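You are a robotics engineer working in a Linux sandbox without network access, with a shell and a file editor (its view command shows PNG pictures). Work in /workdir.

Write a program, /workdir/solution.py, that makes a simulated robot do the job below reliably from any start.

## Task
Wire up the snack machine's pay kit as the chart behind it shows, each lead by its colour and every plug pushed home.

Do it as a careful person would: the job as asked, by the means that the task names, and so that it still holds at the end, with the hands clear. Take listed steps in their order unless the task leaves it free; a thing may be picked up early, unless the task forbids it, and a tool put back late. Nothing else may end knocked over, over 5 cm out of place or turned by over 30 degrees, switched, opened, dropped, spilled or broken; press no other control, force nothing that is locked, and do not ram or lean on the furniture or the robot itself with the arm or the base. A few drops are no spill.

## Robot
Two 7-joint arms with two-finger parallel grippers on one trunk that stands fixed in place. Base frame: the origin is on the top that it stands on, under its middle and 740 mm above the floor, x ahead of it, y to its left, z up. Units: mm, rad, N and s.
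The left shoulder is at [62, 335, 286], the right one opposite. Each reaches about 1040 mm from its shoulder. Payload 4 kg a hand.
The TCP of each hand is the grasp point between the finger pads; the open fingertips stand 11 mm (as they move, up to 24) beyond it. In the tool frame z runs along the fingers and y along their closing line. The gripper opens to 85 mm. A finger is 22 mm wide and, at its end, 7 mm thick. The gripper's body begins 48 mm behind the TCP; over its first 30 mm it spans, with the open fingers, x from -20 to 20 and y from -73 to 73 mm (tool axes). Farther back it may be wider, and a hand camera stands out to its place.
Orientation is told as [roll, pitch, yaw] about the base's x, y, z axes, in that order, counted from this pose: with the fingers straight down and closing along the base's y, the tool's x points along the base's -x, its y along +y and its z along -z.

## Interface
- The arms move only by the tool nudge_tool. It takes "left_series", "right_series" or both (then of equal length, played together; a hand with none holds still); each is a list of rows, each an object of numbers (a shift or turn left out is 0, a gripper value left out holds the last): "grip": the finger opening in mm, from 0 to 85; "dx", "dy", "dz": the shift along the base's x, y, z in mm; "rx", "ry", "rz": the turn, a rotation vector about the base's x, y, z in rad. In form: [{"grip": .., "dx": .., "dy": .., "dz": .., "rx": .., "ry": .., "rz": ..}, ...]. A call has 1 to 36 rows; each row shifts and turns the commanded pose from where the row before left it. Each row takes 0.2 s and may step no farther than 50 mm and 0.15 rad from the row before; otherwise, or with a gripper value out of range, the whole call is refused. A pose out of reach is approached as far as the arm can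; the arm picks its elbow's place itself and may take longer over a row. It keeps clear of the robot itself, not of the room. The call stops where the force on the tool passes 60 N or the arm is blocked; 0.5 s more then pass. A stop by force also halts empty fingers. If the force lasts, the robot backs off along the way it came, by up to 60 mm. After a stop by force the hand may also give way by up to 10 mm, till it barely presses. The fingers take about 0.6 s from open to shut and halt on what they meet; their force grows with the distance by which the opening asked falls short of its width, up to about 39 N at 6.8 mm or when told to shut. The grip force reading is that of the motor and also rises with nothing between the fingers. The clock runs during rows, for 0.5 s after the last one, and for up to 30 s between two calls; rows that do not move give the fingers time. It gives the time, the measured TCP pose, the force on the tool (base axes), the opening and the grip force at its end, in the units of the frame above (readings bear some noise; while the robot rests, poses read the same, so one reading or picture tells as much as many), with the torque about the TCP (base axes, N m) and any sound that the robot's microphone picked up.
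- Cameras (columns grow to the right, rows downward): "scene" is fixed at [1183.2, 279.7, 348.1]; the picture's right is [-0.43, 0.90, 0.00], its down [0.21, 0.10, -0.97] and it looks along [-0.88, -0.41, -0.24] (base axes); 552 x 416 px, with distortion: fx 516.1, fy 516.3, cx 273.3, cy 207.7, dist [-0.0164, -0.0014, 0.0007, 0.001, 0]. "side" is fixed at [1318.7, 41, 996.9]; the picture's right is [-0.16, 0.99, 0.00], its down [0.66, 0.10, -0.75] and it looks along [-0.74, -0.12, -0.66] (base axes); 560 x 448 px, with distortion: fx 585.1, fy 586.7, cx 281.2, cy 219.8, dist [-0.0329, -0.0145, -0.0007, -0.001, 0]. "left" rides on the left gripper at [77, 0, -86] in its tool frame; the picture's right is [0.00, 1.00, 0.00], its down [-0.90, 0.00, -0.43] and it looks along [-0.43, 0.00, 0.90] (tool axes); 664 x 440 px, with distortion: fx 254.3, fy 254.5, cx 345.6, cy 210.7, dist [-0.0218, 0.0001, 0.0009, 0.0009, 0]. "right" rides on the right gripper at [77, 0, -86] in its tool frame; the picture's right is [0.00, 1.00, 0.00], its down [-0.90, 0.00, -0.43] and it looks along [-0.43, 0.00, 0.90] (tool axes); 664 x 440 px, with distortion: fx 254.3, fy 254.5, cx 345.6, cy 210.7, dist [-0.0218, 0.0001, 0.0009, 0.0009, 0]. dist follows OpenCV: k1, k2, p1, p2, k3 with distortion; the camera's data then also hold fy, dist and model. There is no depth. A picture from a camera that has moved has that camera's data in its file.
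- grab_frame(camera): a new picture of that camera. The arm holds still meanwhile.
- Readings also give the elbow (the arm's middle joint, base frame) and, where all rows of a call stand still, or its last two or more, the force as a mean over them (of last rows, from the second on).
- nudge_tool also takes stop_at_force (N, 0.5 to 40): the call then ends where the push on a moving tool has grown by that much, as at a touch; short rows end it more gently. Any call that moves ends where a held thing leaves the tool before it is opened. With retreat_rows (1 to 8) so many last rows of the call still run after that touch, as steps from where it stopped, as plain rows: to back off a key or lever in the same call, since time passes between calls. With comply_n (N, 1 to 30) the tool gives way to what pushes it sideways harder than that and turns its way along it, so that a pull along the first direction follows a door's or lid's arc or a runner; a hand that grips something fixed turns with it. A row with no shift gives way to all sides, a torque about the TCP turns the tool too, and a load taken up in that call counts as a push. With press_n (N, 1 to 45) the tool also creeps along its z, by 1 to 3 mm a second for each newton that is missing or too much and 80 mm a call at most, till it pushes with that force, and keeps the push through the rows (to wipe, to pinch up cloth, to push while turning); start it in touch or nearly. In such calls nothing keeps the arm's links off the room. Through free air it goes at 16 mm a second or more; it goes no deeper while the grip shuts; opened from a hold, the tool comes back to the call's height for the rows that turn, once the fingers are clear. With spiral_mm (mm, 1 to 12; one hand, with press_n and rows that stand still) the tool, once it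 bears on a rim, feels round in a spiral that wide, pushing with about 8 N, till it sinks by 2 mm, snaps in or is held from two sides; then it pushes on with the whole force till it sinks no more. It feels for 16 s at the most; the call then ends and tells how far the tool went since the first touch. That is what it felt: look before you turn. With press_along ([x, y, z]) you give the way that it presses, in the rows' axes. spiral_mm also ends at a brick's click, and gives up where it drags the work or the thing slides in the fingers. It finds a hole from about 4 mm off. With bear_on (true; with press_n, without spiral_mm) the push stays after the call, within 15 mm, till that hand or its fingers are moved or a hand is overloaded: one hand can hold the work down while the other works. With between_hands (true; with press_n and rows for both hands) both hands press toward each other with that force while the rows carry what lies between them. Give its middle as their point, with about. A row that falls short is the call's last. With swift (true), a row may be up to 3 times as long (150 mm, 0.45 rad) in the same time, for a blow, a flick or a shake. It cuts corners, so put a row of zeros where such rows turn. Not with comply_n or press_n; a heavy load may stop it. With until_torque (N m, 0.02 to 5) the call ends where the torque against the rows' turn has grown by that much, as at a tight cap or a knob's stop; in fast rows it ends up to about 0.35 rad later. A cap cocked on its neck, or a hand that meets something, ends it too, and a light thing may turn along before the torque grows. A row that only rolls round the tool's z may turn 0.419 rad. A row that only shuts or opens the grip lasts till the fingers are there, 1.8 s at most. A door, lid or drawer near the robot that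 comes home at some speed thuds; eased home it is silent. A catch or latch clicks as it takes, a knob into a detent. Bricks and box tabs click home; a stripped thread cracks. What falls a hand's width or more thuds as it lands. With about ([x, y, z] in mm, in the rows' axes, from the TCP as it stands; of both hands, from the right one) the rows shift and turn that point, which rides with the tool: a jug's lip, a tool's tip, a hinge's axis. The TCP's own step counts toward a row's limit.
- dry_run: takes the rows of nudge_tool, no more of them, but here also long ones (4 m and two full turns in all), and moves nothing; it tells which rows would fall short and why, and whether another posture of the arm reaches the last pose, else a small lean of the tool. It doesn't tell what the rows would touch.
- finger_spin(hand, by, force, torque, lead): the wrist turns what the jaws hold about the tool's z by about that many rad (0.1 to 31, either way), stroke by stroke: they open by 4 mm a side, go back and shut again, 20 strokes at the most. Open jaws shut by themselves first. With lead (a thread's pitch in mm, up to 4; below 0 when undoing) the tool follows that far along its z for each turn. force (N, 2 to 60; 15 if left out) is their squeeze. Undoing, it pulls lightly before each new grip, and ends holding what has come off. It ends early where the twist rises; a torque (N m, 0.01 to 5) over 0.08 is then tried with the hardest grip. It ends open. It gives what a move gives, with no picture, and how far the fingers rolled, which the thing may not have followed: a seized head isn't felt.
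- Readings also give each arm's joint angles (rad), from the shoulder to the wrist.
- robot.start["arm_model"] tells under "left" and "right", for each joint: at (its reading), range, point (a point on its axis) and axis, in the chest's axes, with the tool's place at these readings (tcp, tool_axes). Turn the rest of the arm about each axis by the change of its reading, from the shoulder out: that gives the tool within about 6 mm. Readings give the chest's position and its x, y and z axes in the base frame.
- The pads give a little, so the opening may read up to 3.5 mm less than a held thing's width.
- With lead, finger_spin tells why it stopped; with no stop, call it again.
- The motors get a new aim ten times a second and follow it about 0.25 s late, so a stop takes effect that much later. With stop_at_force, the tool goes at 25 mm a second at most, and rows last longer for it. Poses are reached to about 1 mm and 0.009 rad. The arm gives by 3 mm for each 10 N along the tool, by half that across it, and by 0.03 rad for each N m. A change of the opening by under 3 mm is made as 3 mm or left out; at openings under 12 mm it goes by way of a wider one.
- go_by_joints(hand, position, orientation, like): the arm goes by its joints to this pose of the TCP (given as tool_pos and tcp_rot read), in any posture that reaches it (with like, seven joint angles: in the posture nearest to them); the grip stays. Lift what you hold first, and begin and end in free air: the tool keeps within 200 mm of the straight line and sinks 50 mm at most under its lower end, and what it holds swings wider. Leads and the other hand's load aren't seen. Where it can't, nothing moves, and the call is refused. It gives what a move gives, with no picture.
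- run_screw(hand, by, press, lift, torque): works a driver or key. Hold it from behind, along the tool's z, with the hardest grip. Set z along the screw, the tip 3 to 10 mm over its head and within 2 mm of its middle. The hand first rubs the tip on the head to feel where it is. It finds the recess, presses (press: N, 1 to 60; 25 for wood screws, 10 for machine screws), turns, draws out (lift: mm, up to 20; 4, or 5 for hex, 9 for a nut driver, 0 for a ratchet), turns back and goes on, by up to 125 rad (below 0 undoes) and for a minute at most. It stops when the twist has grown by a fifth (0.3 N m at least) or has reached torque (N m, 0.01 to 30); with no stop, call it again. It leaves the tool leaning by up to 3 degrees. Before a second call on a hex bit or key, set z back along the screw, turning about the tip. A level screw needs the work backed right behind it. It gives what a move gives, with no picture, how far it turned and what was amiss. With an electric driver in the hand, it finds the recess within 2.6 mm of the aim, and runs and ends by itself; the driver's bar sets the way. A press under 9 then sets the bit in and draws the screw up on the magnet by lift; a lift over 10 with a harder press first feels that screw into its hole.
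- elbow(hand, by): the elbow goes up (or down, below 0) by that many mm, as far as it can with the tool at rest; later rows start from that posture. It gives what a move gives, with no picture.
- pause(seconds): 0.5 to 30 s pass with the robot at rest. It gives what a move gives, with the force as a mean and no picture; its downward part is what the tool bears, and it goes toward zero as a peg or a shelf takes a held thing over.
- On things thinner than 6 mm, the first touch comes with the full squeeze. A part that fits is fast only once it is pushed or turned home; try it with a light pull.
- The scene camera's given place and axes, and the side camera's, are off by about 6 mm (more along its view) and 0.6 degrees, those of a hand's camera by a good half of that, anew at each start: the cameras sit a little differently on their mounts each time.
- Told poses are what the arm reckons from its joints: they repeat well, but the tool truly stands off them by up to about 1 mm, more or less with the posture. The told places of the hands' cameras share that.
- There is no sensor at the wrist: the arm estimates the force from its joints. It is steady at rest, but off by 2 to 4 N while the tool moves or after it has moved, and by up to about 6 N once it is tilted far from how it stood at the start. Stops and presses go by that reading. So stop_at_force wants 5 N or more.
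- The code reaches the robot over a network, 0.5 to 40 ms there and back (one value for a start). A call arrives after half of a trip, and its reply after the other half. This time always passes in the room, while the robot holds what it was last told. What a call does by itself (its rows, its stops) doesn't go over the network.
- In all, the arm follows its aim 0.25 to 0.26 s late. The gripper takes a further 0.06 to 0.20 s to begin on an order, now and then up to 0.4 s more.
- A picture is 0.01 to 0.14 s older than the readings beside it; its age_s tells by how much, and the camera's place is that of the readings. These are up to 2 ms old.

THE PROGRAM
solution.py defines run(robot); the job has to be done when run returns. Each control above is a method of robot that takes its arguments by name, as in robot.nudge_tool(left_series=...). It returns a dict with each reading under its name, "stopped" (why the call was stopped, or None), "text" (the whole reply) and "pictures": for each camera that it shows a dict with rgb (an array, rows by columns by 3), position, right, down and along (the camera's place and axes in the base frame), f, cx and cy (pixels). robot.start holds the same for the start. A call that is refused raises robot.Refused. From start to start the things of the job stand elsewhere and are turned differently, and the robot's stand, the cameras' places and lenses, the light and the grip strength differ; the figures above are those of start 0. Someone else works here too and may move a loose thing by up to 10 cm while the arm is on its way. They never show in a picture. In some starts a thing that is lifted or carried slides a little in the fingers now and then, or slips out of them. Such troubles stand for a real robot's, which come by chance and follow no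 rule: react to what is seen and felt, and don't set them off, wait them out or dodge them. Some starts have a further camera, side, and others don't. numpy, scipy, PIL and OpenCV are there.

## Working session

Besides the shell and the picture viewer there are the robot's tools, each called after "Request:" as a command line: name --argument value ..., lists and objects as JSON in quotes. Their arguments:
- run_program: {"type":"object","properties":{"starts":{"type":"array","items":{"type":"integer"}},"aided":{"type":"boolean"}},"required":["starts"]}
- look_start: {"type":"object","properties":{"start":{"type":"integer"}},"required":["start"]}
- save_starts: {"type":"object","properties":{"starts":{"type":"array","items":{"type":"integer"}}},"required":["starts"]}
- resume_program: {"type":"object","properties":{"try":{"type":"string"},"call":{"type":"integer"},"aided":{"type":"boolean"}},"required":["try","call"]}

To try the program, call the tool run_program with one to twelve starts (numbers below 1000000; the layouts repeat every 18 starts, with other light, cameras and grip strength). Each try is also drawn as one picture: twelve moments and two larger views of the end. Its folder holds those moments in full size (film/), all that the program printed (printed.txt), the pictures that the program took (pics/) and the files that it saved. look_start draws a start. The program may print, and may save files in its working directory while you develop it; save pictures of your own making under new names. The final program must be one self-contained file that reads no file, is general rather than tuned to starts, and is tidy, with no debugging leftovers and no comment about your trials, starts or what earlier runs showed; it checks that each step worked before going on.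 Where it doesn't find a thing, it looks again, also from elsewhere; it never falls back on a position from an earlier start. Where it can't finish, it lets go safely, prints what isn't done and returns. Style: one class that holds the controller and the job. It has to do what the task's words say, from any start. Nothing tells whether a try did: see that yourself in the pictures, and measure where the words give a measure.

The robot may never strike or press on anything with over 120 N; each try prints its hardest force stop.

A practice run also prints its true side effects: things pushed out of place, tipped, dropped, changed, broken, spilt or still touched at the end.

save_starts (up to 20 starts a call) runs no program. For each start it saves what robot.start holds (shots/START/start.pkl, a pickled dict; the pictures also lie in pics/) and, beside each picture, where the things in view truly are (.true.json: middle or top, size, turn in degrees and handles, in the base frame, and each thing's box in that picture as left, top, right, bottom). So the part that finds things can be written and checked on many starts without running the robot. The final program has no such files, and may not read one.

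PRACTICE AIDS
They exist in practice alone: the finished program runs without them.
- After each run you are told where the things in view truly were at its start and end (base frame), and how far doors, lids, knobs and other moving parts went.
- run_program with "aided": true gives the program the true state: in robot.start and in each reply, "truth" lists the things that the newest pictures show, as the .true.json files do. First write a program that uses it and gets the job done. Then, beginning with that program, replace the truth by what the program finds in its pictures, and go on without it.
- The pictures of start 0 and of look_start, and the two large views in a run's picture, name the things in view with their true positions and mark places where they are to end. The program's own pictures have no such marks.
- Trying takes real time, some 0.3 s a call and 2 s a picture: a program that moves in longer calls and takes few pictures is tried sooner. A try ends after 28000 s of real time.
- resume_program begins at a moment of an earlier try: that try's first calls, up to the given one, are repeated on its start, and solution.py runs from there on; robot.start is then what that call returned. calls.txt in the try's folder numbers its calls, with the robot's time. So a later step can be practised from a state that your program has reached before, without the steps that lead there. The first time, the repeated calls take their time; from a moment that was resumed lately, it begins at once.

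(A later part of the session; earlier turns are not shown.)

```bash
cd /workdir && sed -n 1,420p core.py
```

```text
"""Wires the snack machine's pay kit as its chart shows.

Poses are 4x4 matrices in the base frame (mm). The kit's frame has its origin on the table under
the middle of the controller's face, x along the row of boxes and y into their faces. A plug's
frame has its origin in the middle of its body and y along its tip.
"""
from collections import Counter
from itertools import permutations

import cv2
import numpy as np
from scipy.optimize import linear_sum_assignment
from scipy.sparse.csgraph import dijkstra
from scipy.spatial.distance import cdist
from scipy.spatial.transform import Rotation

HANDS = ("right", "left")
OTHER = {"right": "left", "left": "right"}
COLOURS = ("red", "yellow", "green", "blue")
LEAD_PURITY = {"red": 0.27, "yellow": 0.27, "green": 0.14, "blue": 0.22}  # a thin lead blurs into the table's grey

# Keypad, power unit, controller, coin checker, card reader: x from, x to, depth, height, shade.
BOXES = np.array([[-345, -275, 45, 140, .62], [-229, -151, 66, 85, .15], [-108, 108, 60, 95, .36],
                  [157, 223, 75, 150, .72], [272, 347, 36, 130, .14]])
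CHART_Y, CHART_BACK, CHART_HALF_WIDTH, CHART_TOP = 141, 151, 212, 432
# The chart's rows: height of the coloured bar, x of the two sockets it joins, size of their holes, length of the lead.
CHART_ROWS = ((310, (-190, -75), (6.5, 6.5), 410), (260, (-310, 75), (13, 9), 660),
              (211, (-25, 190), (13, 9), 410), (161, (25, 310), (13, 5), 640))
SOCKET_NAMES = "power unit", "POWER", "keypad", "KEYS", "COINS", "coin checker", "CARD", "card reader"
SOCKET_Z = 39.6

PLUG_HALF = np.array([8.43, 13.78, 7.34])
PLUG_ROUNDING = 1.86
PLUG_Z, CABLE_Z = 7.2, 3
PLUG_HOME_Y = -14.1
PLUG_TIP = 12
BOOT = ((-13.78, 4.7), (-27.8, 2.3))  # y and radius at both ends of the cable's boot

WIDE, NARROW = 85.0, 30.0  # finger openings for looking and for taking a plug
PAD_END, PAD_HALF_WIDTH = 23.7, 11.0
OPEN_RUBBER = 9.7, 11.0  # half width and end, in tool axes, of the dark face of an open finger
# Joint angles that hold an arm high and out to its own side.
PARKS = {"left": np.array([-0.55, 0.25, 0, 1.0, 0, 1.6, 0.8]), "right": np.array([-0.85, 0.5, 0, 0.65, 0, 1.6, -0.5])}
# The third joint swings the elbow; its angle is sought in these ever finer steps.
SWINGS = np.linspace(-1.2, 1.2, 9), np.linspace(-0.2, 0.2, 5), np.linspace(-0.06, 0.06, 5)
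# Balls that cover an arm: place along it (shoulder 0, elbow 1, wrist 2, flange 3), offset along the
# elbow's axis, radius. The first ones make up the upper arm.
UPPER_ARM_BALLS = 19
ARM_BALLS = np.array([
    (0, -15, 47), (0, 15, 47), (.12, 0, 50), (.25, 0, 48), (.37, 0, 47), (.5, 0, 47),
    *np.linspace((.56, 4, 44), (.692, 37.4, 44), 6), *np.linspace((.74, 28, 42), (1, 20, 44), 7),
    *np.linspace((1, -26, 43), (1.4, -26, 43), 5), (1.52, -12, 42), (1.65, 0, 40), (1.77, 0, 44), (1.88, 0, 50),
    (2, 0, 56), (2.2, 0, 50), *np.linspace((2.4, 0, 39), (3, 0, 39), 4)])
# Balls that cover a hand, mirrored in y: x, y, z in tool axes, radius, share of the opening in y.
HAND_BALLS = np.array([
    [-8, 3.5, 20.7, 3, .5], [8, 3.5, 20.7, 3, .5], [-6, 5, 10, 5, .5], [6, 5, 10, 5, .5],
    [-4, 7, -2, 7, .5], [4, 7, -2, 7, .5], [0, 10, -20, 14, .5], [0, 10, -44, 20, .5],
    [0, 22, -60, 20, 0], [0, 48, -60, 20, .1], [-12, 15, -74, 8, 0], [-24, 7, -96.5, 12.5, 0], [-16, 22, -96, 13, 0],
    [4, 18, -95, 28, 0], [0, 0, -115, 38, 0], [0, 0, -138, 39, 0],
    [-48, 6, -88, 5, 0], [-48, 18, -88, 5, 0], [-41, 18, -88, 5, 0], [-46, 16, -99, 7, 0], [-46, 16, -110, 7, 0],
    [80, 12, -95, 22, 0], [58, 24, -158, 26, 0]])
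MAST_RADIUS, BASE_RADIUS = 30, 47
ROOMS = 6.5, 5, 3.5, 2  # gaps to keep round an arm's links: the widest with which all sockets are reached
HAND_LEEWAY = 4  # the hand's place is surer than that of the links, so it may pass this much nearer
# Grips: lean of the tool and its turn about the vertical (degrees), how far the pads end behind the
# plug's middle and how high over the table.
PLUGGING_GRIPS = np.array([(1.5, 0, 8, 6.1), (3, 0, 8, 6), (7, 0, 4, 5.4), (10, 0, 8, 5), (11.5, 0, 8, 4.7),
                           (13, 0, 8, 4.5), (13, 0, 4, 4.5), (16, 0, 4, 3.8), (20, 0, 4, 3)])
MOVING_TILTS = range(-50, 60, 10)
MOVING_GRIPS = np.array([(tilt, turn, back, 3) for tilt in MOVING_TILTS for turn in (0, 180) for back in (-2, 4, 9)]
                        + [(tilt, turn, 0, 3) for tilt in MOVING_TILTS for turn in (-20, 20, 160, 200)])
CABLE_GRIPS = np.array([(tilt, turn, 0, 0.8) for tilt in range(-45, 50, 15) for turn in (-30, 0, 30, 150, 180, 210)])
ON_PLUG, ON_CORNERS, ON_CABLE = (16, 18.3), (16, 27), (1, 12)  # ranges of the finger opening
LIFT = (0, 0, 60)
SPOTS = range(-330, 331, 30), (-48, -65, -90, -120, -160, -200, -240)  # x and y at which a plug may be laid down
# Places tried for the hole (x, z), and the pushes at each: force, and how near to home it must bring the plug.
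PROBES = ((0, 0), (0, 1.8), (0, -1.8), (1.8, 0), (-1.8, 0), (0, 3.6), (0, -3.6))
PUSHES = ((10, 7.7), (16, 6.5), (22, 5.5), (28, 0))
DROOP = 0.002  # how far the hand pitches under a push, in rad per N
MOST_MOVES, MOST_SETBACKS = 50, 9  # moves in all, setbacks in a row


def frame(x=0.0, y=0.0, z=0.0, yaw=0.0, pitch=0.0):
    """Pose, or array of poses, that is turned about z and then about its own x."""
    x, y, z, yaw, pitch = np.broadcast_arrays(x, y, z, yaw, pitch)
    c, s, cp, sp, zero = np.cos(yaw), np.sin(yaw), np.cos(pitch), np.sin(pitch), np.zeros(x.shape)
    cells = [c, -s * cp, s * sp, x, s, c * cp, -c * sp, y, zero, sp, cp, z, zero, zero, zero, zero + 1]
    return np.stack(cells, -1).reshape(x.shape + (4, 4))


def place(pose, points):
    return np.asarray(points) @ pose[..., :3, :3].swapaxes(-1, -2) + pose[..., None, :3, 3]


def relative(origin, pose):
    return np.linalg.inv(origin) @ pose


def yaw_of(pose):
    return np.arctan2(pose[..., 1, 0], pose[..., 0, 0])


def apart(a, b):
    """Level distance between poses."""
    return np.linalg.norm((a - b)[..., :2, 3], axis=-1)


def lattice(*axes):
    return np.stack(np.meshgrid(*axes, indexing="ij"), -1).reshape(-1, len(axes)).astype(float)


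def lying(rows):
    """Poses of plugs on the table, from their x, y, yaw and, if there is a fourth figure, pitch."""
    pitch = rows[..., 3:].sum(-1)
    return frame(rows[..., 0], rows[..., 1], PLUG_Z + PLUG_HALF[1] * np.abs(pitch), rows[..., 2], pitch)


def tool_down(tilt):
    """Tool pointing down, with its camera on the -y side, and leant that way by tilt degrees."""
    axes = np.array([[0, -1, 0, 0], [-1, 0, 0, 0], [0, 0, -1, 0], [0, 0, 0, 1.0]])
    return frame(pitch=np.radians(tilt)) @ axes


def grasp_pose(tilt, turn, back, height):
    """The tool's pose in the frame of a plug that lies on the table."""
    rise = height - PLUG_Z + PAD_HALF_WIDTH * np.abs(np.sin(np.radians(tilt)))
    return frame(0, -back, rise, np.radians(turn)) @ tool_down(tilt) @ frame(z=-PAD_END)


def standoff(tilt):
    """How far from home a plug is held so that the camera sees the socket past it."""
    return 22 + 0.6 * tilt


def lead_curve(start, end, length):
    """Level points along a lead that lies in a U between plugs at these two poses."""
    angles = np.linspace(0, np.pi, 120)[:, None]
    ray = np.c_[np.cos(angles), np.sin(angles)]
    across, out = np.hsplit(ray / np.linalg.norm(ray, 4, axis=1, keepdims=True), 2)
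    share = (1 - across) / 2
    chord = (1 - share) * start[:2, 3] + share * end[:2, 3]
    curves = chord - np.arange(20, 400, 10)[:, None, None] * out * ((1 - share) * start[:2, 1] + share * end[:2, 1])
    return curves[np.abs(np.linalg.norm(np.diff(curves, axis=1), axis=2).sum(1) - length).argmin()]


def crossed(ends, others):
    """Whether two leads must cross, by the places of their ends along the row of boxes."""
    return np.prod(np.subtract.outer(ends, others)) < 0


def hindrance(before, after, other):
    """From 0 to 1: how much the plug of another lead is hindered by a lead that is carried from one lie to another."""
    if other["colour"] == after["colour"]:
        return 0
    cover = np.interp(cdist(after["lead"], other["body"]).min(), [18, 36], [1, 0])
    if (before["ends"][0] < other["ends"][0]) == (after["ends"][0] < other["ends"][0]):
        return cover
    # Of two leads that cross, the lower one winds round the upper when it is carried back over it.
    if crossed(after["ends"], other["ends"]):
        winds = not crossed(after["ends"], other["homeward"])
    else:
        winds = before["layer"] < other["layer"]
    return max(cover, 0.7 * winds)


def order_costs(harms):
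    """For each plug, the least sum of harms[..., earlier, later] over the orders in which it goes first."""
    count = harms.shape[-1]
    ranks = np.argsort(list(permutations(range(count))), axis=1)
    costs = np.tensordot(harms, ranks[:, :, None] < ranks[:, None], ((-2, -1), (1, 2)))
    return costs.reshape(harms.shape[:-1] + (-1,)).min(-1)


def foreign(leads, colour):
    return np.concatenate([points for name, points in leads.items() if name != colour] + [np.zeros((1, 3))])


def lead_within(plug, leads, back, front, half_width, half_width_aloft):
    """Whether another lead runs through a stretch along the plug, of one width on the table and another over it."""
    x, y, z = place(np.linalg.inv(plug["pose"]), foreign(leads, plug["colour"])).T
    return ((y > back) & (y < front) & (np.abs(x) < np.where(z > 3, half_width_aloft, half_width))).sum() > 4


def covered(plug, leads):
    """Whether another lead runs over the plug, or arches so near to it that the fingers would catch it."""
    return lead_within(plug, leads, -24, 16, 6, 19)


def straying(swings, others):
    """How much the hand strays from a straight way while the elbow goes from one swing to another."""
    return 20 * np.fmax(0, np.abs(swings - others) - 1)


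def rows_of(offset, turn, count):
    return [dict(zip(("dx", "dy", "dz", "rx", "ry", "rz"), (np.r_[offset, turn] / count).tolist()))] * count


def turn_between(pose, goal):
    return Rotation.from_matrix(goal[..., :3, :3] @ pose[..., :3, :3].swapaxes(-1, -2)).as_rotvec()


def project(picture, points):
    axes = np.array([picture["right"], picture["down"], picture["along"]])
    seen = (points - picture["position"]) @ axes.T
    depth = np.maximum(seen[..., 2], 1e-3)
    x, y = seen[..., 0] / depth, seen[..., 1] / depth
    k1, k2, p1, p2, k3 = picture.get("dist", np.zeros(5))
    r2 = x * x + y * y
    gain = 1 + r2 * (k1 + r2 * (k2 + r2 * k3))
    column = picture["cx"] + picture["f"] * (x * gain + 2 * p1 * x * y + p2 * (r2 + 2 * x * x))
    row = picture["cy"] + picture.get("fy", picture["f"]) * (y * gain + 2 * p2 * x * y + p1 * (r2 + 2 * y * y))
    return np.where((r2 < 3)[..., None], np.stack([column, row], -1), -99).astype(np.float32)


def behind_hand(picture, points):
    """Whether the hand that took the picture hides any of the points."""
    centres, radii = picture["hand"]
    rays, offsets = points - picture["position"], centres - picture["position"]
    misses = np.linalg.norm(np.cross(rays[:, None], offsets), axis=-1) / np.linalg.norm(rays, axis=1, keepdims=True)
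    return ((misses < radii - 2) & (offsets @ picture["along"] > radii)).any()


def sample(image, pixels):
    """Values of a float image at rows of pixels; NaN outside it."""
    return cv2.remap(image, pixels.astype(np.float32), None, cv2.INTER_LINEAR, borderValue=(np.nan,) * 4)


def balanced(rgb):
    """The picture scaled so that the table, which makes up most of its bright part, is a set grey."""
    pixels = rgb[::4, ::4].reshape(-1, 3)
    brightness = pixels.min(1)
    table = np.median(pixels[brightness >= np.percentile(brightness, 70)], 0)
    return (rgb * (190 / np.maximum(table, 1))).astype(np.float32)


def tint(rgb, colour):
    red, green, blue = np.moveaxis(rgb, -1, 0)
    return {"red": red - np.maximum(green, blue), "yellow": np.minimum(red, green) - blue,
            "green": green - np.maximum(red, blue), "blue": blue - np.maximum(red, green)}[colour]


def coloured(rgb, colour, purity=0.27):
    return tint(rgb, colour) > purity * rgb.max(-1) + 6


def climb(score, start, span, rounds=4, steps=5):
    """Coarse-to-fine grid search for the parameters with the highest score."""
    best, grid = np.asarray(start, float), lattice(*[np.linspace(-1, 1, steps)] * len(start)) * span
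    for _ in range(rounds):
        values = score(best + grid)
        best, grid = best + grid[values.argmax()], grid * 0.45
    return best, values.max()


def trend(xs, ys, span):
    """Offset and slope of a line through most of the points, by pairs that lie over `span` apart."""
    slopes = [(ys[i] - ys[j]) / (xs[i] - xs[j]) for i, j in np.argwhere(xs[:, None] - xs > span)]
    slope = np.median(slopes) if len(xs) > 3 and slopes else 0.0
    return np.median(ys - slope * xs), slope


def likeness(values, expected):
    """Correlation of each row of samples with a pattern, lowered by the share that is not in view."""
    values, expected = np.atleast_3d(values), expected.reshape(1, len(expected), -1)
    known = ~np.isnan(values)
    count = known.sum(1, keepdims=True) + 1e-6
    a, b = (np.where(known, v - np.where(known, v, 0).sum(1, keepdims=True) / count, 0) for v in (values, expected))
    correlation = (a * b).sum((1, 2)) / np.sqrt((a * a).sum((1, 2)) * (b * b).sum((1, 2)) + 1e-9)
    return correlation * np.sqrt(known.mean((1, 2)))


def edge_contrast(image, pixels, normals, width=1.0):
    """How much higher the image is just inside each outline point than just outside."""
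    offsets = 0.6 * width * normals, 1.6 * width * normals
    steps = [sample(image, pixels - offset) - sample(image, pixels + offset) for offset in offsets]
    return np.nan_to_num(np.mean(steps, 0))


def plug_outline(picture, pose):
    """Points of a plug (in its frame) that draw its silhouette, and their outward normals in the picture."""
    a, b = lattice(*[np.linspace(0, np.pi / 2, 3)] * 2).T
    corner = PLUG_HALF - PLUG_ROUNDING + PLUG_ROUNDING * np.c_[np.cos(a) * np.cos(b), np.sin(a) * np.cos(b), np.sin(b)]
    body = (lattice(*[(-1, 1)] * 3)[:, None] * corner).reshape(-1, 3)
    ring = np.linspace(0, 2 * np.pi, 12, endpoint=False)
    boot = np.concatenate([np.c_[radius * np.cos(ring), 0 * ring + y, radius * np.sin(ring)] for y, radius in BOOT])
    hulls = []
    for part in (body, boot):
        pixels = project(picture, place(pose, part))
        order = cv2.convexHull(pixels, returnPoints=False).ravel()
        hulls.append((part[order], pixels[order]))
    spacing = max(cv2.arcLength(hulls[0][1], True), 1) / 60
    points, normals = [], []
    for (corners, pixels), (_, other) in zip(hulls, hulls[::-1]):
        sides, steps = np.roll(pixels, -1, 0) - pixels, np.roll(corners, -1, 0) - corners
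        ends = np.r_[0, np.cumsum(np.linalg.norm(sides, axis=1))]
        for along in np.arange(spacing / 2, ends[-1], spacing):
            i = np.searchsorted(ends, along) - 1
            length = ends[i + 1] - ends[i]
            share = (along - ends[i]) / length
            point, pixel = corners[i] + share * steps[i], pixels[i] + share * sides[i]
            if point[1] > BOOT[1][0] + 1 and cv2.pointPolygonTest(other, pixel.tolist(), True) < -1:
                points.append(point)
                normals.append([sides[i, 1] / length, -sides[i, 0] / length])
    return np.reshape(points, (-1, 3)), np.reshape(normals, (-1, 2))


def fit_plug(picture, image, poses, start, span, rounds=4):
    """Fits a plug's silhouette to a tint image. `poses` turns rows of parameters into plug poses.

    Gives the parameters and the share of the outline that lies on an edge of the colour.
    """
    for width, shrink in ((1.5, 1), (1.0, 0.3))[:1 + (rounds > 2)]:
        points, normals = plug_outline(picture, poses(np.atleast_2d(start))[0])
        if len(points) < 20:
            return start, 0.0

        def contrast(rows):
            return edge_contrast(image, project(picture, place(poses(rows), points)), normals, width)
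        start, _ = climb(lambda rows: contrast(rows).mean(1), start, shrink * np.asarray(span), rounds)
    inside = sample(image, project(picture, place(poses(start[None]), PLUG_HALF * lattice(*[(-.5, .5)] * 3))))
    level = max(np.nan_to_num(inside).mean(), 15)
    return start, np.clip(contrast(start[None]) / (0.5 * level), -1, 1).mean()


def sighting(picture, image, start, span):
    """A plug on the table near the given x, y and yaw. A bent lead may hold its tail up."""
    flat, quality = fit_plug(picture, image, lying, start, span)
    if quality < 0.8:
        tipped, better = fit_plug(picture, image, lying, [*flat, -0.2], [4, 4, 0.08, 0.15])
        if better > max(quality + 0.1, 0.75) and tipped[3] < -0.1:
            return {"pose": lying(tipped[:3]), "quality": better, "tipped": True}
    return {"pose": lying(flat), "quality": quality, "tipped": False}


def kit_pattern():
    """Points on the boxes, the table before them and the chart, with their shade and colourfulness."""
    table, xs, bars = 0.75, np.linspace(-62, 62, 7), np.array([row[0] for row in CHART_ROWS])
    parts = [(lattice(xs, [CHART_Y], bars), 0.4, 0.6), (lattice(xs, [CHART_Y], bars - 17), table, 0),
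             (lattice(np.linspace(-200, 200, 9), [CHART_Y], [135, 420]), table, 0)]
    for x0, x1, depth, height, shade in BOXES:
        xs = np.linspace(x0 + 7, x1 - 7, max(4, int((x1 - x0) / 25)))
        parts += [(lattice(xs, [0], np.linspace(7, height - 7, 4)), shade, 0),
                  (lattice(xs, [8, depth - 8], [height]), shade, 0), (lattice(xs, [-14, -40], [0]), table, 0)]
    looks = [np.tile([np.log(shade + 0.03), colour], (len(points), 1)) for points, shade, colour in parts]
    return np.concatenate([part[0] for part in parts]), np.concatenate(looks)


def fit_kit(pictures):
    """The kit's x, y and yaw that suit the pictures best, and how well."""
    points, expected = kit_pattern()
    looks = [np.dstack([np.log(rgb.mean(2) + 0.03), np.ptp(rgb, axis=2) / (rgb.max(2) + 0.15)])
             for rgb in (picture["rgb"] / 255 for picture in pictures)]

    def scorer(blur):
        images = [cv2.GaussianBlur(look, (0, 0), blur * picture["f"] / 500) for look, picture in zip(looks, pictures)]

        def score(rows):
            poses = frame(rows[:, 0], rows[:, 1], 0, rows[:, 2])
            return np.mean([(((picture["position"] - poses[:, :3, 3]) * poses[:, :3, 1]).sum(1) < 0)
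                            * likeness(sample(image, project(picture, place(poses, points))), expected)
                            for picture, image in zip(pictures, images)], 0)
        return score
    rows = lattice(np.arange(100, 701, 25), np.arange(-400, 401, 25), np.radians(np.arange(0, 360, 7.5)))
    scores = np.concatenate(list(map(scorer(5), np.array_split(rows, 12))))
    score = scorer(2)
    return max((climb(score, row, [20, 20, 0.08]) for row in rows[np.argsort(-scores)[:20]]), key=lambda fit: fit[1])


def fit_socket(picture, kit, socket, span):
    """How far a socket lies from its place in the kit, along x and y, and how well it matches."""
    width, height = socket["hole"]
    points = lattice(np.arange(-9, 9.1, 0.5), [0], np.arange(-7, 7.1, 0.5))
    x, _, z = np.abs(points.T)
    outside = np.hypot(x, z) - width / 2 if width == height else np.maximum(x - width / 2, z - height / 2)
    points, outside = points[outside < 2.3], outside[outside < 2.3]
    rim, hole = 0.5, 0.1
    expected = (rim - hole) * np.tanh(2 * outside) + (socket["shade"] - rim) * np.tanh(2 * (outside - 1))
    image = picture["rgb"].min(2)

    def score(rows):
        poses = kit @ frame(socket["x"] + rows[:, 0], rows[:, 1], SOCKET_Z)
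        return likeness(sample(image, project(picture, place(poses, points))), expected)
    rough, _ = climb(score, [0, 0], [span, span], rounds=1, steps=min(3 * span + 1, 55))
    return climb(score, rough, [0.8, 0.8], rounds=3)


class Wiring:
    """Drives both arms and does the job. A step that does not work raises RuntimeError."""

    def __init__(self, robot):
        self.robot = robot
        self.reading = robot.start
        self.random = np.random.default_rng(0)
        self.arms = {hand: self.arm_model(hand) for hand in HANDS}
        self.camera_shift = {hand: np.zeros(3) for hand in HANDS}
        # Until the kit is found, all the room that it could take up counts as solid.
        self.kit = frame()
        self.blocks = np.array([[[220, -900, 0], [1000, 900, CHART_TOP]]], float)
        self.least_room = ROOMS[0]
        self.sockets, self.seated = [], set()
        self.plugged = {}  # for each socket, the plan by which its plug was put in
        self.proud = set()  # sockets whose plug was seen to stand out
        self.unrest = 0  # how far, in mm, views stray from their usual places
        self.loose, self.leads = [], {}
        self.carried = Counter()  # for each socket, when its plug was last laid on the table
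        self.held = None  # pose of the held plug in the tool's frame
        self.heard, self.failures, self.mends = Counter(), Counter(), Counter()
        self.remedies = {}  # for each socket, the planner to ask first after a setback
        self.askew = set()  # sockets whose plug would not go in as it was held

    # ------------------------------------------------------------------ kinematics

    def arm_model(self, hand):
        told, chest = self.robot.start["arm_model"][hand], np.array(self.robot.start["chest position"])
        points, axes = np.array(told["point"]) + chest, np.array(told["axis"])
        axes /= np.linalg.norm(axes, axis=1, keepdims=True)
        twists = np.zeros((7, 4, 4))
        twists[:, :3, :3], twists[:, :3, 3] = np.cross(np.eye(3), axes[:, None]), np.cross(points, axes)
        tool = frame(*(np.array(told["tcp"]) + chest))
        tool[:3, :3] = np.transpose(told["tool_axes"])
```

```bash
cd /workdir && sed -n 420,925p core.py
```

```text
        tool[:3, :3] = np.transpose(told["tool_axes"])
        return {"at": np.array(told["at"]), "range": np.array(told["range"]), "points": points,
                "axes": axes, "twists": twists, "tool": tool}

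    def forward(self, hand, joints):
        """Tool pose, and a point on each joint's axis and its direction, for rows of joint angles."""
        arm = self.arms[hand]
        angles = (joints - arm["at"])[..., None, None]
        links = np.eye(4) + np.sin(angles) * arm["twists"] + (1 - np.cos(angles)) * (arm["twists"] @ arm["twists"])
        for i in range(1, 7):
            links[..., i, :, :] = links[..., i - 1, :, :] @ links[..., i, :, :]
        points = place(links, arm["points"][:, None])[..., 0, :]
        return links[..., 6, :, :] @ arm["tool"], points, (links[..., :3, :3] @ arm["axes"][..., None])[..., 0]

    def inverse(self, hand, poses, joints, keep_swing=False, rounds=14):
        """Joint angles near the given ones that reach the poses, and whether they do so within their ranges."""
        for _ in range(rounds):
            tool, points, axes = self.forward(hand, joints)
            error = np.c_[(poses - tool)[:, :3, 3] / 300, turn_between(tool, poses)]
            rates = np.concatenate([np.cross(axes, tool[:, None, :3, 3] - points) / 300, axes], -1)
            rates[:, 2] *= not keep_swing
            step = (rates @ np.linalg.solve(rates.swapaxes(1, 2) @ rates + 1e-3 * np.eye(6), error[..., None]))[..., 0]
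            joints = joints + step * np.minimum(1, 0.5 / (np.abs(step).max(1, keepdims=True) + 1e-9))
        joints = (joints + np.pi) % (2 * np.pi) - np.pi
        low, high = self.arms[hand]["range"].T
        return joints, (np.abs(error).max(1) < 2e-3) & ((joints > low + 0.08) & (joints < high - 0.08)).all(1)

    def postures(self, hand, poses, swings):
        """Elbow-up joint angles that reach the poses with the given swings, and whether they do."""
        arm = self.arms[hand]
        out = place(poses, [[0, 0, -310]])[:, 0] - arm["points"][1]
        joints = np.tile([0, 0.6, 0, 1.4, 0, 1.1, 0], (len(poses), 1))
        joints[:, 2] = swings
        joints[:, 0] = np.arctan2(out[:, 1], out[:, 0]) * arm["axes"][0, 2] + 0.5 * joints[:, 2]
        tool, _, axes = self.forward(hand, joints)
        joints[:, 6] = ((yaw_of(poses) - yaw_of(tool) + np.pi) % (2 * np.pi) - np.pi) * np.sign(axes[:, 6, 2])
        return self.inverse(hand, poses, joints, keep_swing=True)

    # ------------------------------------------------------------------ clearance

    def arm_balls(self, hand, points, axes):
        along, offset, radii = ARM_BALLS.T
        weights = np.maximum(0, 1 - np.abs(along[:, None] - np.arange(4)))
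        side = axes[..., 3:4, :] * (1 if hand == "left" else -1)
        return weights @ points[..., [1, 3, 5, 6], :] + offset[:, None] * side, radii

    def hand_balls(self, tool, opening):
        local = HAND_BALLS[:, :3] + np.outer(HAND_BALLS[:, 4], [0, opening, 0])
        return place(tool, np.r_[local, local * [1, -1, 1]]), np.tile(HAND_BALLS[:, 3], 2)

    def kit_distance(self, points):
        local = place(np.linalg.inv(self.kit), points)[..., None, :]
        outside = np.maximum(self.blocks[:, 0] - local, local - self.blocks[:, 1])
        return (np.linalg.norm(np.maximum(outside, 0), axis=-1) + np.minimum(outside.max(-1), 0)).min(-1)

    def room_gap(self, centres, radii):
        """Distance of sets of balls from the kit and the robot's mast."""
        mast = np.hypot(centres[..., 0], centres[..., 1]) - MAST_RADIUS
        return (np.minimum(self.kit_distance(centres), mast) - radii).min(-1)

    @staticmethod
    def table_gap(centres, radii):
        return (centres[..., 2] - radii).min(-1)

    @staticmethod
    def ball_gap(centres, radii, others, other_radii):
        squares = ((centres ** 2).sum(-1)[..., None] + (others ** 2).sum(-1)[..., None, :]
                   - 2 * centres @ others.swapaxes(-1, -2))
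        return (np.sqrt(np.abs(squares)) - radii[:, None] - other_radii).min((-1, -2))

    def clearance(self, hand, joints, idle, opening, held=None):
        """Gaps that the arm's links and its hand keep, with the other arm at the joint angles `idle`."""
        other = OTHER[hand]
        idle_tool, *idle_joints = self.forward(other, idle)
        bases = [(np.linspace(arm["points"][0] * [1, 1, 0], arm["points"][0] + [0, 0, 90], 8), np.full(8, BASE_RADIUS))
                 for arm in (self.arms[other], self.arms[hand])]
        parts = [self.arm_balls(other, *idle_joints), self.hand_balls(idle_tool, WIDE)] + bases
        body, body_radii = (np.concatenate(part) for part in zip(*parts))
        tool, points, axes = self.forward(hand, joints)
        (links, link_radii), (parts, radii) = self.arm_balls(hand, points, axes), self.hand_balls(tool, opening)
        upper = UPPER_ARM_BALLS
        arm_gap = np.min([self.room_gap(links, link_radii), self.table_gap(links, link_radii),
                          self.ball_gap(links[:, upper:], link_radii[upper:], body, body_radii),
                          self.ball_gap(links[:, :upper], link_radii[:upper], body[:-8], body_radii[:-8]),
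                          self.ball_gap(parts, radii, body, body_radii) + HAND_LEEWAY,
                          self.ball_gap(parts, radii, links[:, :upper], link_radii[:upper])], 0)
        hand_gap = np.minimum(self.room_gap(parts, radii), self.table_gap(parts, radii) - SOCKET_Z)
        if held is not None:
            hand_gap = np.minimum(hand_gap, self.room_gap(place(tool @ held, [[0, -6, 0], [0, 6, 0], [0, 18, 0]]), 9))
        return arm_gap, hand_gap

    def reach(self, hand, stages, opening=NARROW, like=np.nan):
        """How much room the arm has on each of several ways of its tool, and its best posture at their ends.

        `stages` holds the ways' first poses, their second poses and so on. Where there is too little room it is -inf.
        Swings near to those in `like` are preferred.
        """
        balls = self.hand_balls(np.array(stages), opening)
        hand_gap = self.room_gap(*balls).min(0)
        wrist = np.linalg.norm(place(stages[0], [[0, 0, -310]])[:, 0] - self.arms[hand]["points"][1], axis=1)
        merit = np.where((wrist < 740) & (hand_gap > 1.5) & (self.table_gap(*balls).min(0) > 0.5), 0, -np.inf)
        swing, best, like = np.zeros(len(merit)), np.zeros((len(merit), 7)), np.resize(like, len(merit))
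        for steps in SWINGS:
            ways = np.flatnonzero(merit > -30)
            if not len(ways):
                break
            rows, swings = np.repeat(ways, len(steps)), (swing[ways, None] + steps).ravel()
            joints, reached = self.postures(hand, stages[0][rows], swings)
            room = 40
            for stage in stages:
                joints, still = self.inverse(hand, stage[rows], joints, rounds=4)
                gap, _ = self.clearance(hand, joints, PARKS[OTHER[hand]], opening)
                reached &= still
                # A straight elbow or wrist counts as a lack of room, too.
                room = np.minimum(room, np.min([gap, 50 * joints[:, 3] - 6, 50 * np.abs(joints[:, 5]) - 5], 0))
            room = np.where(reached, room, -np.inf)
            worth = room - 2 * np.abs(swings) - straying(swings, like[rows]) - 40 * (room <= self.least_room)
            chosen = worth.reshape(len(ways), -1).argmax(1) + len(steps) * np.arange(len(ways))
            merit[ways], swing[ways], best[ways] = room[chosen], swings[chosen], joints[chosen]
        worth = np.minimum(merit, 4 * hand_gap) - 3 * np.abs(swing)
        return np.where(merit > self.least_room, worth, -np.inf), best

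    def route(self, hand, start, goal, idle, opening, held):
        """Joint angles to pass, in straight lines, on a free way to the goal; none if no way is found."""
        def gaps(joints):
            return np.array(self.clearance(hand, joints, idle, opening, held))

        def free(a, b, margin):
            line = np.linspace(a, b, 3 + int(np.abs(b - a)[:6].max() / 0.03 + np.abs(b - a)[6] / 0.1))
            from_ends = np.abs(line[:, None] - [start, goal])[..., :6].max(-1)
            return (gaps(line) >= np.minimum((end_gaps[:, None] - 1 + margin * from_ends).min(-1), margin)).all()

        end_gaps = gaps(np.array([start, goal]))
        if free(start, goal, 15):
            return [goal]
        for count, margin in ((40, 15), (120, 10), (250, 5)):
            shares = np.clip(self.random.uniform(-0.3, 1.3, (count, 1)), 0, 1)
            seeds = start + shares * (goal - start)
            shifts = self.random.normal(size=(count, 3)) * self.random.uniform(0.2, 1, (count, 1))
            shifts *= [60, 60, 110] if held is not None else [130, 130, 250]
            poses = frame(*shifts[:, :2].T, np.abs(shifts[:, 2])) @ self.forward(hand, seeds)[0]
            seeds[:, 2] += self.random.normal(0, 0.15, count)
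            stops, reached = self.inverse(hand, poses, seeds)
            nodes = np.r_[[start, goal], stops[reached & (gaps(stops).min(0) > margin)]]
            places = self.forward(hand, nodes)[0][:, :3, 3]
            marks = np.c_[nodes * [2, 2, 1, 1.5, 1, 1, 0.3], places / (300 if held is None else 40)]
            cost = cdist(marks, marks) + 0.1
            for _ in range(300):
                distance, following = dijkstra(cost, indices=1, return_predecessors=True)
                if np.isinf(distance[0]):
                    break
                path = [0]
                while path[-1] != 1:
                    path.append(following[path[-1]])
                blocked = [(a, b) for a, b in zip(path, path[1:]) if not free(nodes[a], nodes[b], margin)]
                if not blocked:
                    return list(nodes[path[1:]])
                for a, b in blocked:
                    cost[a, b] = cost[b, a] = np.inf
        return []

    # ------------------------------------------------------------------ motion

    def joints(self, hand):
        return np.array(self.reading[hand + "_joint angles"])

    def opening(self, hand):
        return self.reading[hand + "_gripper_width"]

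    def force(self, hand):
        return np.array(self.reading[hand + "_contact_force"])

    def tool(self, hand):
        pose = frame(*self.reading[hand + "_tool_pos"])
        pose[:3, :3] = Rotation.from_euler("xyz", self.reading[hand + "_tcp_rot"]).as_matrix() * [-1, 1, -1]
        return pose

    def command(self, control, **arguments):
        try:
            self.reading = control(**arguments)
        except self.robot.Refused as refusal:
            raise RuntimeError(f"a move was refused: {refusal}") from None
        self.heard.update({sound: str(self.reading.get("heard")).count(sound) for sound in ("snap", "pop")})

    def expect_free(self, hand):
        if self.reading["stopped"] or "leant on" in self.reading["text"]:
            raise RuntimeError(f"the {hand} arm met something: {self.reading['stopped'] or 'with a link'}")

    def nudge(self, hand, rows, **options):
        self.command(self.robot.nudge_tool, **{hand + "_series": rows}, **options)

    def grip(self, hand, opening):
        if abs(self.opening(hand) - opening) > 3:
            self.nudge(hand, [{"grip": opening}, {}])

    def shift(self, hand, offset, turn=(0, 0, 0), **options):
        count = 1 + int(max(np.linalg.norm(offset) / 25, np.linalg.norm(turn) / 0.1))
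        self.nudge(hand, rows_of(offset, turn, count) + [{}], **options)

    def move(self, hand, goal, within=None, **options):
        """Moves the tool in a straight line; with `within`, corrects till it is that near to the goal."""
        for _ in range(3):
            tool = self.tool(hand)
            self.shift(hand, (goal - tool)[:3, 3], turn_between(tool, goal), **options)
            self.expect_free(hand)
            if within is None or np.linalg.norm((goal - self.tool(hand))[:3, 3]) < within:
                break

    def swing(self, hand, joints):
        """One step in joint space; where the robot declines it, the tool is led along the same way."""
        pose = self.forward(hand, joints)[0]
        angles = Rotation.from_matrix(pose[:3, :3] * [-1, 1, -1]).as_euler("xyz")
        try:
            self.command(self.robot.go_by_joints, hand=hand, position=pose[:3, 3].tolist(),
                         orientation=angles.tolist(), like=joints.tolist())
        except RuntimeError:
            for stop in self.forward(hand, np.linspace(self.joints(hand), joints, 5)[1:])[0]:
                self.move(hand, stop, stop_at_force=20)
        self.expect_free(hand)

    def travel(self, hand, goal):
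        """Takes the arm to the given joint angles, clear of the kit and of the robot."""
        start, idle = self.joints(hand), self.joints(OTHER[hand])
        if np.abs(goal - start).max() < 0.1:
            return
        stops = self.route(hand, start, goal, idle, self.opening(hand), self.held)
        if not stops:
            raise RuntimeError(f"there is no free way for the {hand} arm")
        for stop in stops:
            count = 1 + int((np.abs(stop - start) / [.7, .7, .9, .7, 1.2, 1.2, 2]).max())
            for joints in np.linspace(start, stop, count + 1)[1:]:
                self.swing(hand, joints)
            # The elbow falls behind on a long way, which matters where it has little room.
            tight = self.clearance(hand, stop[None], idle, self.opening(hand))[0] < 50
            if tight and np.abs(self.joints(hand) - stop).max() > 0.008:
                self.swing(hand, stop)
            start = stop

    def make_room(self, hand, goal):
        """Swings the elbow if the links would come too near to the kit when the tool goes straight to the goal."""
        joints, _ = self.inverse(hand, goal[None], self.joints(hand)[None])
        if self.room_gap(*self.arm_balls(hand, *self.forward(hand, joints)[1:])) < self.least_room - 1:
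            merit, postures = self.reach(hand, [goal[None], self.tool(hand)[None]], like=self.joints(hand)[2])
            if np.isinf(merit[0]):
                raise RuntimeError(f"the {hand} arm has too little room")
            self.swing(hand, postures[0])

    def take_turn(self, hand):
        """Gets the other arm out of the way."""
        self.travel(OTHER[hand], PARKS[OTHER[hand]])

    def park(self):
        for hand in HANDS:
            self.travel(hand, PARKS[hand])

    # ------------------------------------------------------------------ seeing

    def look(self, camera):
        picture = dict(self.robot.grab_frame(camera=camera)["pictures"][camera])
        picture["rgb"] = balanced(picture["rgb"])
        picture["position"] = np.array(picture["position"])
        if camera in HANDS:
            picture["position"] += self.tool(camera)[:3, :3] @ self.camera_shift[camera]
            picture["hand"] = self.hand_balls(self.tool(camera), self.opening(camera))
        return picture

    def look_at(self, hand, point, yaw, distance, tilt=5):
        """A picture of a point, taken as nearly from the given side and distance as the arm can."""
        changes = lattice([0, -.3, .3, -.6, .6], [0, -10, 10, -20], [1, 1.15, .85, 1.4])
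        lens = frame(-77 + 0.43 * distance * changes[:, 2], 0, 86 - 0.9 * distance * changes[:, 2])
        poses = frame(*point, yaw + changes[:, 0]) @ tool_down(tilt + changes[:, 1]) @ lens
        merit, joints = self.reach(hand, [poses], WIDE)
        merit[self.room_gap(*self.hand_balls(poses, WIDE)) < 25] = -np.inf
        merit -= np.abs(changes - [0, 0, 1]) @ [25, 0.5, 50]
        if np.isinf(merit.max()):
            return None
        self.take_turn(hand)
        self.travel(hand, joints[merit.argmax()])
        self.grip(hand, WIDE)
        return self.look(hand)

    def look_at_kit(self, hand, x, y, z=0, turn=0, distance=310, tilt=5):
        x, y = np.array([x, y]) + self.unrest * self.random.uniform(-1, 1, 2)
        return self.look_at(hand, place(self.kit, [[x, y, z]])[0], yaw_of(self.kit) + turn, distance, tilt)

    def set_kit(self, x, y, yaw, doubt=0):
        self.kit = frame(x, y, 0, yaw)
        blocks = [[[x0, 0, 0], [x1, depth, height]] for x0, x1, depth, height, _ in BOXES]
        blocks.append([[-CHART_HALF_WIDTH, CHART_Y, 0], [CHART_HALF_WIDTH, CHART_BACK, CHART_TOP]])
        self.blocks = np.array(blocks) + doubt * np.array([[-1, -1, 0], [1, 1, 0]])

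    def home(self, socket):
        """Pose of a plug that is home in the socket."""
        return self.kit @ frame(self.sockets[socket]["x"], PLUG_HOME_Y, SOCKET_Z)

    def find_kit(self):
        """Finds the kit roughly with the fixed cameras, then with a hand's; gives the pictures that showed it."""
        pictures = [self.look(camera) for camera in self.robot.start["pictures"] if camera not in HANDS]
        self.set_kit(*fit_kit(pictures)[0], doubt=70)
        for x, y, turn, distance in ((0, 0, 0, 420), (-150, 0, -0.4, 500), (0, -150, 0.4, 500), (0, -250, 0, 550)):
            picture = self.look_at_kit("right", x, y, 60, turn, distance, tilt=20)
            if picture is not None:
                behind_fingers = picture["rgb"][int(picture["cy"]) + 25:]
                behind_fingers[behind_fingers.max(2) < 75] = np.nan
                found, quality = fit_kit([picture])
                off = relative(self.kit, frame(*found[:2], 0, found[2]))
                agrees = apart(off, frame()) < 70 and abs(yaw_of(off)) < 0.07
                if quality > (0.45 if agrees else 0.65):
                    self.set_kit(*found, doubt=15)
                    return pictures + [picture]
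        raise RuntimeError("the kit was not found")

    def read_chart(self, pictures):
        """Gives each socket the colour of the bar in its row of the chart."""
        votes = np.zeros((len(CHART_ROWS), len(COLOURS)))
        for picture in pictures:
            for row, (height, *_) in enumerate(CHART_ROWS):
                points = place(self.kit, lattice(np.linspace(-50, 50, 11), [CHART_Y], height + np.arange(-20, 21)))
                rgb = np.nan_to_num(sample(picture["rgb"], project(picture, points).reshape(11, -1, 2)))
                votes[row] += [np.median(tint(rgb, colour).max(1).clip(0)) for colour in COLOURS]
        rows, columns = linear_sum_assignment(votes, maximize=True)
        if votes[rows, columns].min() < 15:
            raise RuntimeError("the chart could not be read")
        self.sockets = [{"x": x, "hole": hole, "length": length, "colour": COLOURS[column], "used": [],
                         "shade": BOXES[BOXES[:, 0] < x][-1, 4]}
                        for (_, xs, hole, length), column in zip(CHART_ROWS, columns) for x in xs]

    def find_sockets(self):
        """Sets the kit's pose exactly by its sockets, each seen from close by and from straight before it."""
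        nominal, seen = [], []
        for hand, x, tilt in (("right", 0, 25), ("right", -160, 25), ("left", 310, 10), ("left", 190, 10),
                              ("right", 130, 25), ("right", -260, 25)):
            picture = self.look_at_kit(hand, x, 0, SOCKET_Z, distance=210, tilt=tilt)
            for socket in self.sockets if picture is not None else []:
                offset, quality = fit_socket(picture, self.kit, socket, 24)
                if quality > 0.7 and abs(socket["x"] - x) < 90:
                    nominal.append(socket["x"])
                    seen.append(offset)
            if len(set(nominal)) >= 4 and np.ptp(nominal) > 350:
                along, across = np.transpose(seen)
                offset, slope = trend(np.array(nominal), across, 200)
                exact = self.kit @ frame(np.median(along), offset, 0, slope)
                self.set_kit(*exact[:2, 3], yaw_of(exact))
                return
        raise RuntimeError("the sockets were not found")

    def fit_camera(self, hand, picture):
        """Where the camera sits off its told place, by the edges of the open pads, and the share of them seen."""
        y, (half, end) = self.opening(hand) / 2, OPEN_RUBBER
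        edges = np.array([[[-half, y, -22], [-half, y, end - 4]], [[3 - half, y, end], [half - 3, y, end]],
                          [[half, y + 0.7, end], [half, y + 1.5, end]]])
        edges, tool = np.r_[edges, edges * [1, -1, 1]], self.tool(hand)
        ends = project(picture, place(tool, edges))
        normals = (ends[:, 1] - ends[:, 0])[:, ::-1] * [1, -1]
        outward = ends[:, 0] - project(picture, place(tool, np.repeat([[0, y, 0], [0, -y, 0]], 3, 0)))
        normals *= (np.sign((normals * outward).sum(1)) / np.linalg.norm(normals, axis=1))[:, None]
        points = np.linspace(edges[:, 0], edges[:, 1], 12, axis=1).reshape(-1, 3)
        darkness = -picture["rgb"].max(2)

        def contrast(rows, width):
            pixels = project(picture, place(tool, points - rows[:, None]))
            return edge_contrast(darkness, pixels, np.repeat(normals, 12, 0), width)
        shift, _ = climb(lambda rows: contrast(rows, 2).mean(1), np.zeros(3), [12] * 3, rounds=2, steps=17)
        shift, _ = climb(lambda rows: contrast(rows, 1).mean(1), shift, [1.5] * 3)
        return shift, (contrast(shift[None], 1) > 25).mean()

    def calibrate(self, hand):
        """Measures the place of the hand's camera while it sees its fingers against the bare table."""
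        side = 1 if hand == "left" else -1
        for x, y, turn in ((130, -110, 1.3), (60, -130, 0.9), (200, -160, 1.5), (0, -200, 0)):
            picture = self.look_at_kit(hand, side * x, y, turn=side * turn, distance=210, tilt=0)
            if picture is not None:
                shift, clear = self.fit_camera(hand, picture)
                if clear > 0.9:
                    self.camera_shift[hand] += shift
                    return
        raise RuntimeError(f"the {hand} camera does not see its fingers clearly")

    def find_leads(self, pictures):
        """Points on the lead of each colour. Near a socket that holds it, a lead arches over the table."""
        leads = {}
        for colour in COLOURS:
            spots = place(self.kit, lattice(np.arange(-450, 450, 2), np.arange(-380, 0, 2), [CABLE_Z]))
            for socket in self.seated.intersection(self.sockets_for(colour)):
                way = np.linalg.norm((spots - self.home(socket)[:3, 3])[:, :2], axis=1)
                spots[:, 2] = np.maximum(spots[:, 2], np.interp(way, [45, 160], [SOCKET_Z, CABLE_Z]))
            views = [sample(picture["rgb"], project(picture, spots.reshape(450, -1, 3))) for picture in pictures]
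            leads[colour] = spots[coloured(np.nan_to_num(views), colour, LEAD_PURITY[colour]).any(0).ravel()]
        return leads

    def find_plugs(self, picture, colours=COLOURS):
        """Loose plugs in a picture, with their colour, pose and the quality of the sighting."""
        xs, ys = np.arange(-480, 480, 1.5), np.arange(-420, 60, 1.5)
        spots = place(self.kit, lattice(xs, ys, [PLUG_Z])).reshape(len(xs), len(ys), 3)
        view = np.nan_to_num(sample(picture["rgb"], project(picture, spots)))
        plugs = []
        for colour in colours:
            taken = [project(picture, self.home(i)[:3, 3]) for i in self.seated.intersection(self.sockets_for(colour))]
            depth = cv2.distanceTransform(coloured(view, colour).astype(np.uint8), cv2.DIST_L2, 5) * 1.5
            count, labels = cv2.connectedComponents((depth > 5.5).astype(np.uint8))
            image = tint(picture["rgb"], colour)
            for blob in (labels == label for label in range(1, count)):
                centre = np.average(spots[blob], 0, depth[blob] - 5)
                sight = picture["position"] - centre
                distance = np.linalg.norm(sight)
                hidden = self.kit_distance(centre + np.linspace(0, 0.8, 60)[:, None] * sight).min() < 0
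                seated = any(np.linalg.norm(project(picture, centre) - pixel) < 25 * picture["f"] / distance
                             for pixel in taken)
                if hidden or seated or not 6 < blob.sum() < 700:
                    continue
                fits = [fit_plug(picture, image, lying, [*centre[:2], yaw], [3, 3, 0.15], rounds=1)
                        for yaw in np.linspace(-np.pi, np.pi, 16, endpoint=False)]
                fits.sort(key=lambda fit: -fit[1])
                plug = max((sighting(picture, image, found, [2, 2, 0.15]) for found, _ in fits[:3]),
                           key=lambda plug: plug["quality"])
                if plug["quality"] > 0.6:
                    veiled = behind_hand(picture, place(plug["pose"], PLUG_HALF * lattice(*[(-1, 1)] * 3)))
                    plugs.append(dict(plug, colour=colour, quality=plug["quality"] - distance / 2000 - 0.4 * veiled))
        return plugs

    def trace_cable(self, plug):
        """Poses, like those of a plug, every 20 mm along the first part of its cable."""
        lead, boot_end = self.leads[plug["colour"]][::2], BOOT[1][0]
        x, y, _ = place(np.linalg.inv(plug["pose"]), lead).T
        points = np.r_[place(plug["pose"], [[0, boot_end, 0]]), lead[(y < boot_end) | (np.hypot(x, y) > 70)]][:, :2]
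        steps = cdist(points, points)
        distance, previous = dijkstra(np.where(steps < 35, steps ** 1.5, 0), indices=0, return_predecessors=True)
        path = [np.where(np.isfinite(distance), distance, 0).argmax()]
        while path[-1] != 0:
            path.append(previous[path[-1]])
        path = points[path[::-1]]
        along = np.r_[0, np.cumsum(np.linalg.norm(np.diff(path, axis=0), axis=1))]
        x, y = (np.interp(np.arange(10, min(along[-1] - 30, 230), 10), along, values) for values in path.T)
        return frame(x[1:-1], y[1:-1], PLUG_Z, np.arctan2(x[2:] - x[:-2], y[:-2] - y[2:]))[::2]

    def sockets_for(self, colour):
        return [i for i, socket in enumerate(self.sockets) if socket["colour"] == colour]

    def pair_up(self, sightings):
        """The best sightings of loose plugs, each with its socket and the pose of its lead's other end."""
        loose = []
        for colour in COLOURS:
            sockets, plugs = self.sockets_for(colour), []
            free = [socket for socket in sockets if socket not in self.seated]
            for plug in sorted(sightings, key=lambda plug: -plug["quality"]):
                if plug["colour"] == colour and all(apart(plug["pose"], other["pose"]) > 22 for other in plugs):
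                    plugs.append(plug)
            plugs = plugs[:len(free)]
            ways = [apart(plug["pose"], self.home(i)) ** 2 for plug in plugs for i in free]
            pairs = zip(*linear_sum_assignment(np.reshape(ways, (len(plugs), len(free)))))
            taken = {free[j]: plugs[i] for i, j in pairs}
            for socket, other in (sockets, sockets[::-1]):
                if socket in taken:
                    partner = taken[other]["pose"] if other in taken else self.home(other)
                    loose.append(dict(taken[socket], socket=socket, partner=partner))
        return loose

    def survey(self, anew=False):
        """Looks over the table, from more places if need be, till every loose plug has been seen well."""
        views = [("right", -170, -70, 0), ("right", 170, -70, 0), ("right", 0, -200, 0), ("left", 250, -100, 0.3),
                 ("right", -300, -60, 0.6), ("right", 0, -40, -0.7), ("right", -300, -220, 0), ("right", 250, -220, 0)]
        pictures, sightings = [], []
        for i in self.random.permutation(len(views)) if anew else range(len(views)):
            hand, x, y, turn = views[i]
            picture = self.look_at_kit(hand, x, y, turn=turn)
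            if picture is not None:
                pictures.append(picture)
                sightings += self.find_plugs(picture)
                well_seen = sum(plug["quality"] > 0.47 for plug in self.pair_up(sightings))
                if well_seen + len(self.seated) == len(self.sockets):
                    break
        if not pictures:
            raise RuntimeError("no hand can look at the table")
        self.loose, self.leads = self.pair_up(sightings), self.find_leads(pictures)

    def sight_seated(self, picture):
        """For each plug seen in its socket: how well it is seen, and how far it stands out from the row of them."""
        fits = {}
        for i in self.plugged:
            (_, gap), quality = fit_plug(picture, tint(picture["rgb"], self.sockets[i]["colour"]),
                                         lambda rows: self.home(i) @ frame(rows[:, 0], -rows[:, 1]), [0, 1], [3, 4])
            if quality > 0.6:
                fits[i] = self.sockets[i]["x"], gap, quality
        if not fits:
            return {}
        offset, slope = trend(*np.transpose(list(fits.values()))[:2], 90)
        return {i: (quality, (gap - offset - slope * x) * (len(fits) > 3)) for i, (x, gap, quality) in fits.items()}

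    def check_seated(self):
        """Looks at the sockets from close by and notes which hold a plug, and which of these plugs stand out."""
        sightings, self.heard["pop"] = {}, 0
        for hand, x in (("right", -130), ("right", 130), ("left", 250), ("right", -280), ("right", 0)):
            if all(sightings.get(i, (0, 0))[0] > 0.75 for i in self.plugged):
                break
            picture = self.look_at_kit(hand, x, -15, SOCKET_Z, distance=230, tilt=10)
            for i, seen in self.sight_seated(picture).items() if picture is not None else []:
                sightings[i] = max(sightings.get(i, seen), seen)
        self.seated = set(sightings)
        self.proud = {i for i, (_, gap) in sightings.items() if gap > 1.3}

    # ------------------------------------------------------------------ planning

    def reach_plugs(self, hand, plugs, grips, like, *offsets):
        """Merits and entry postures for each plug pose with each grip; the way out passes the offsets."""
        stages = [(plugs[:, None] @ frame(*offset) @ grasp_pose(*grips.T)).reshape(-1, 4, 4)
                  for offset in ((0, 0, 0),) + offsets]
```

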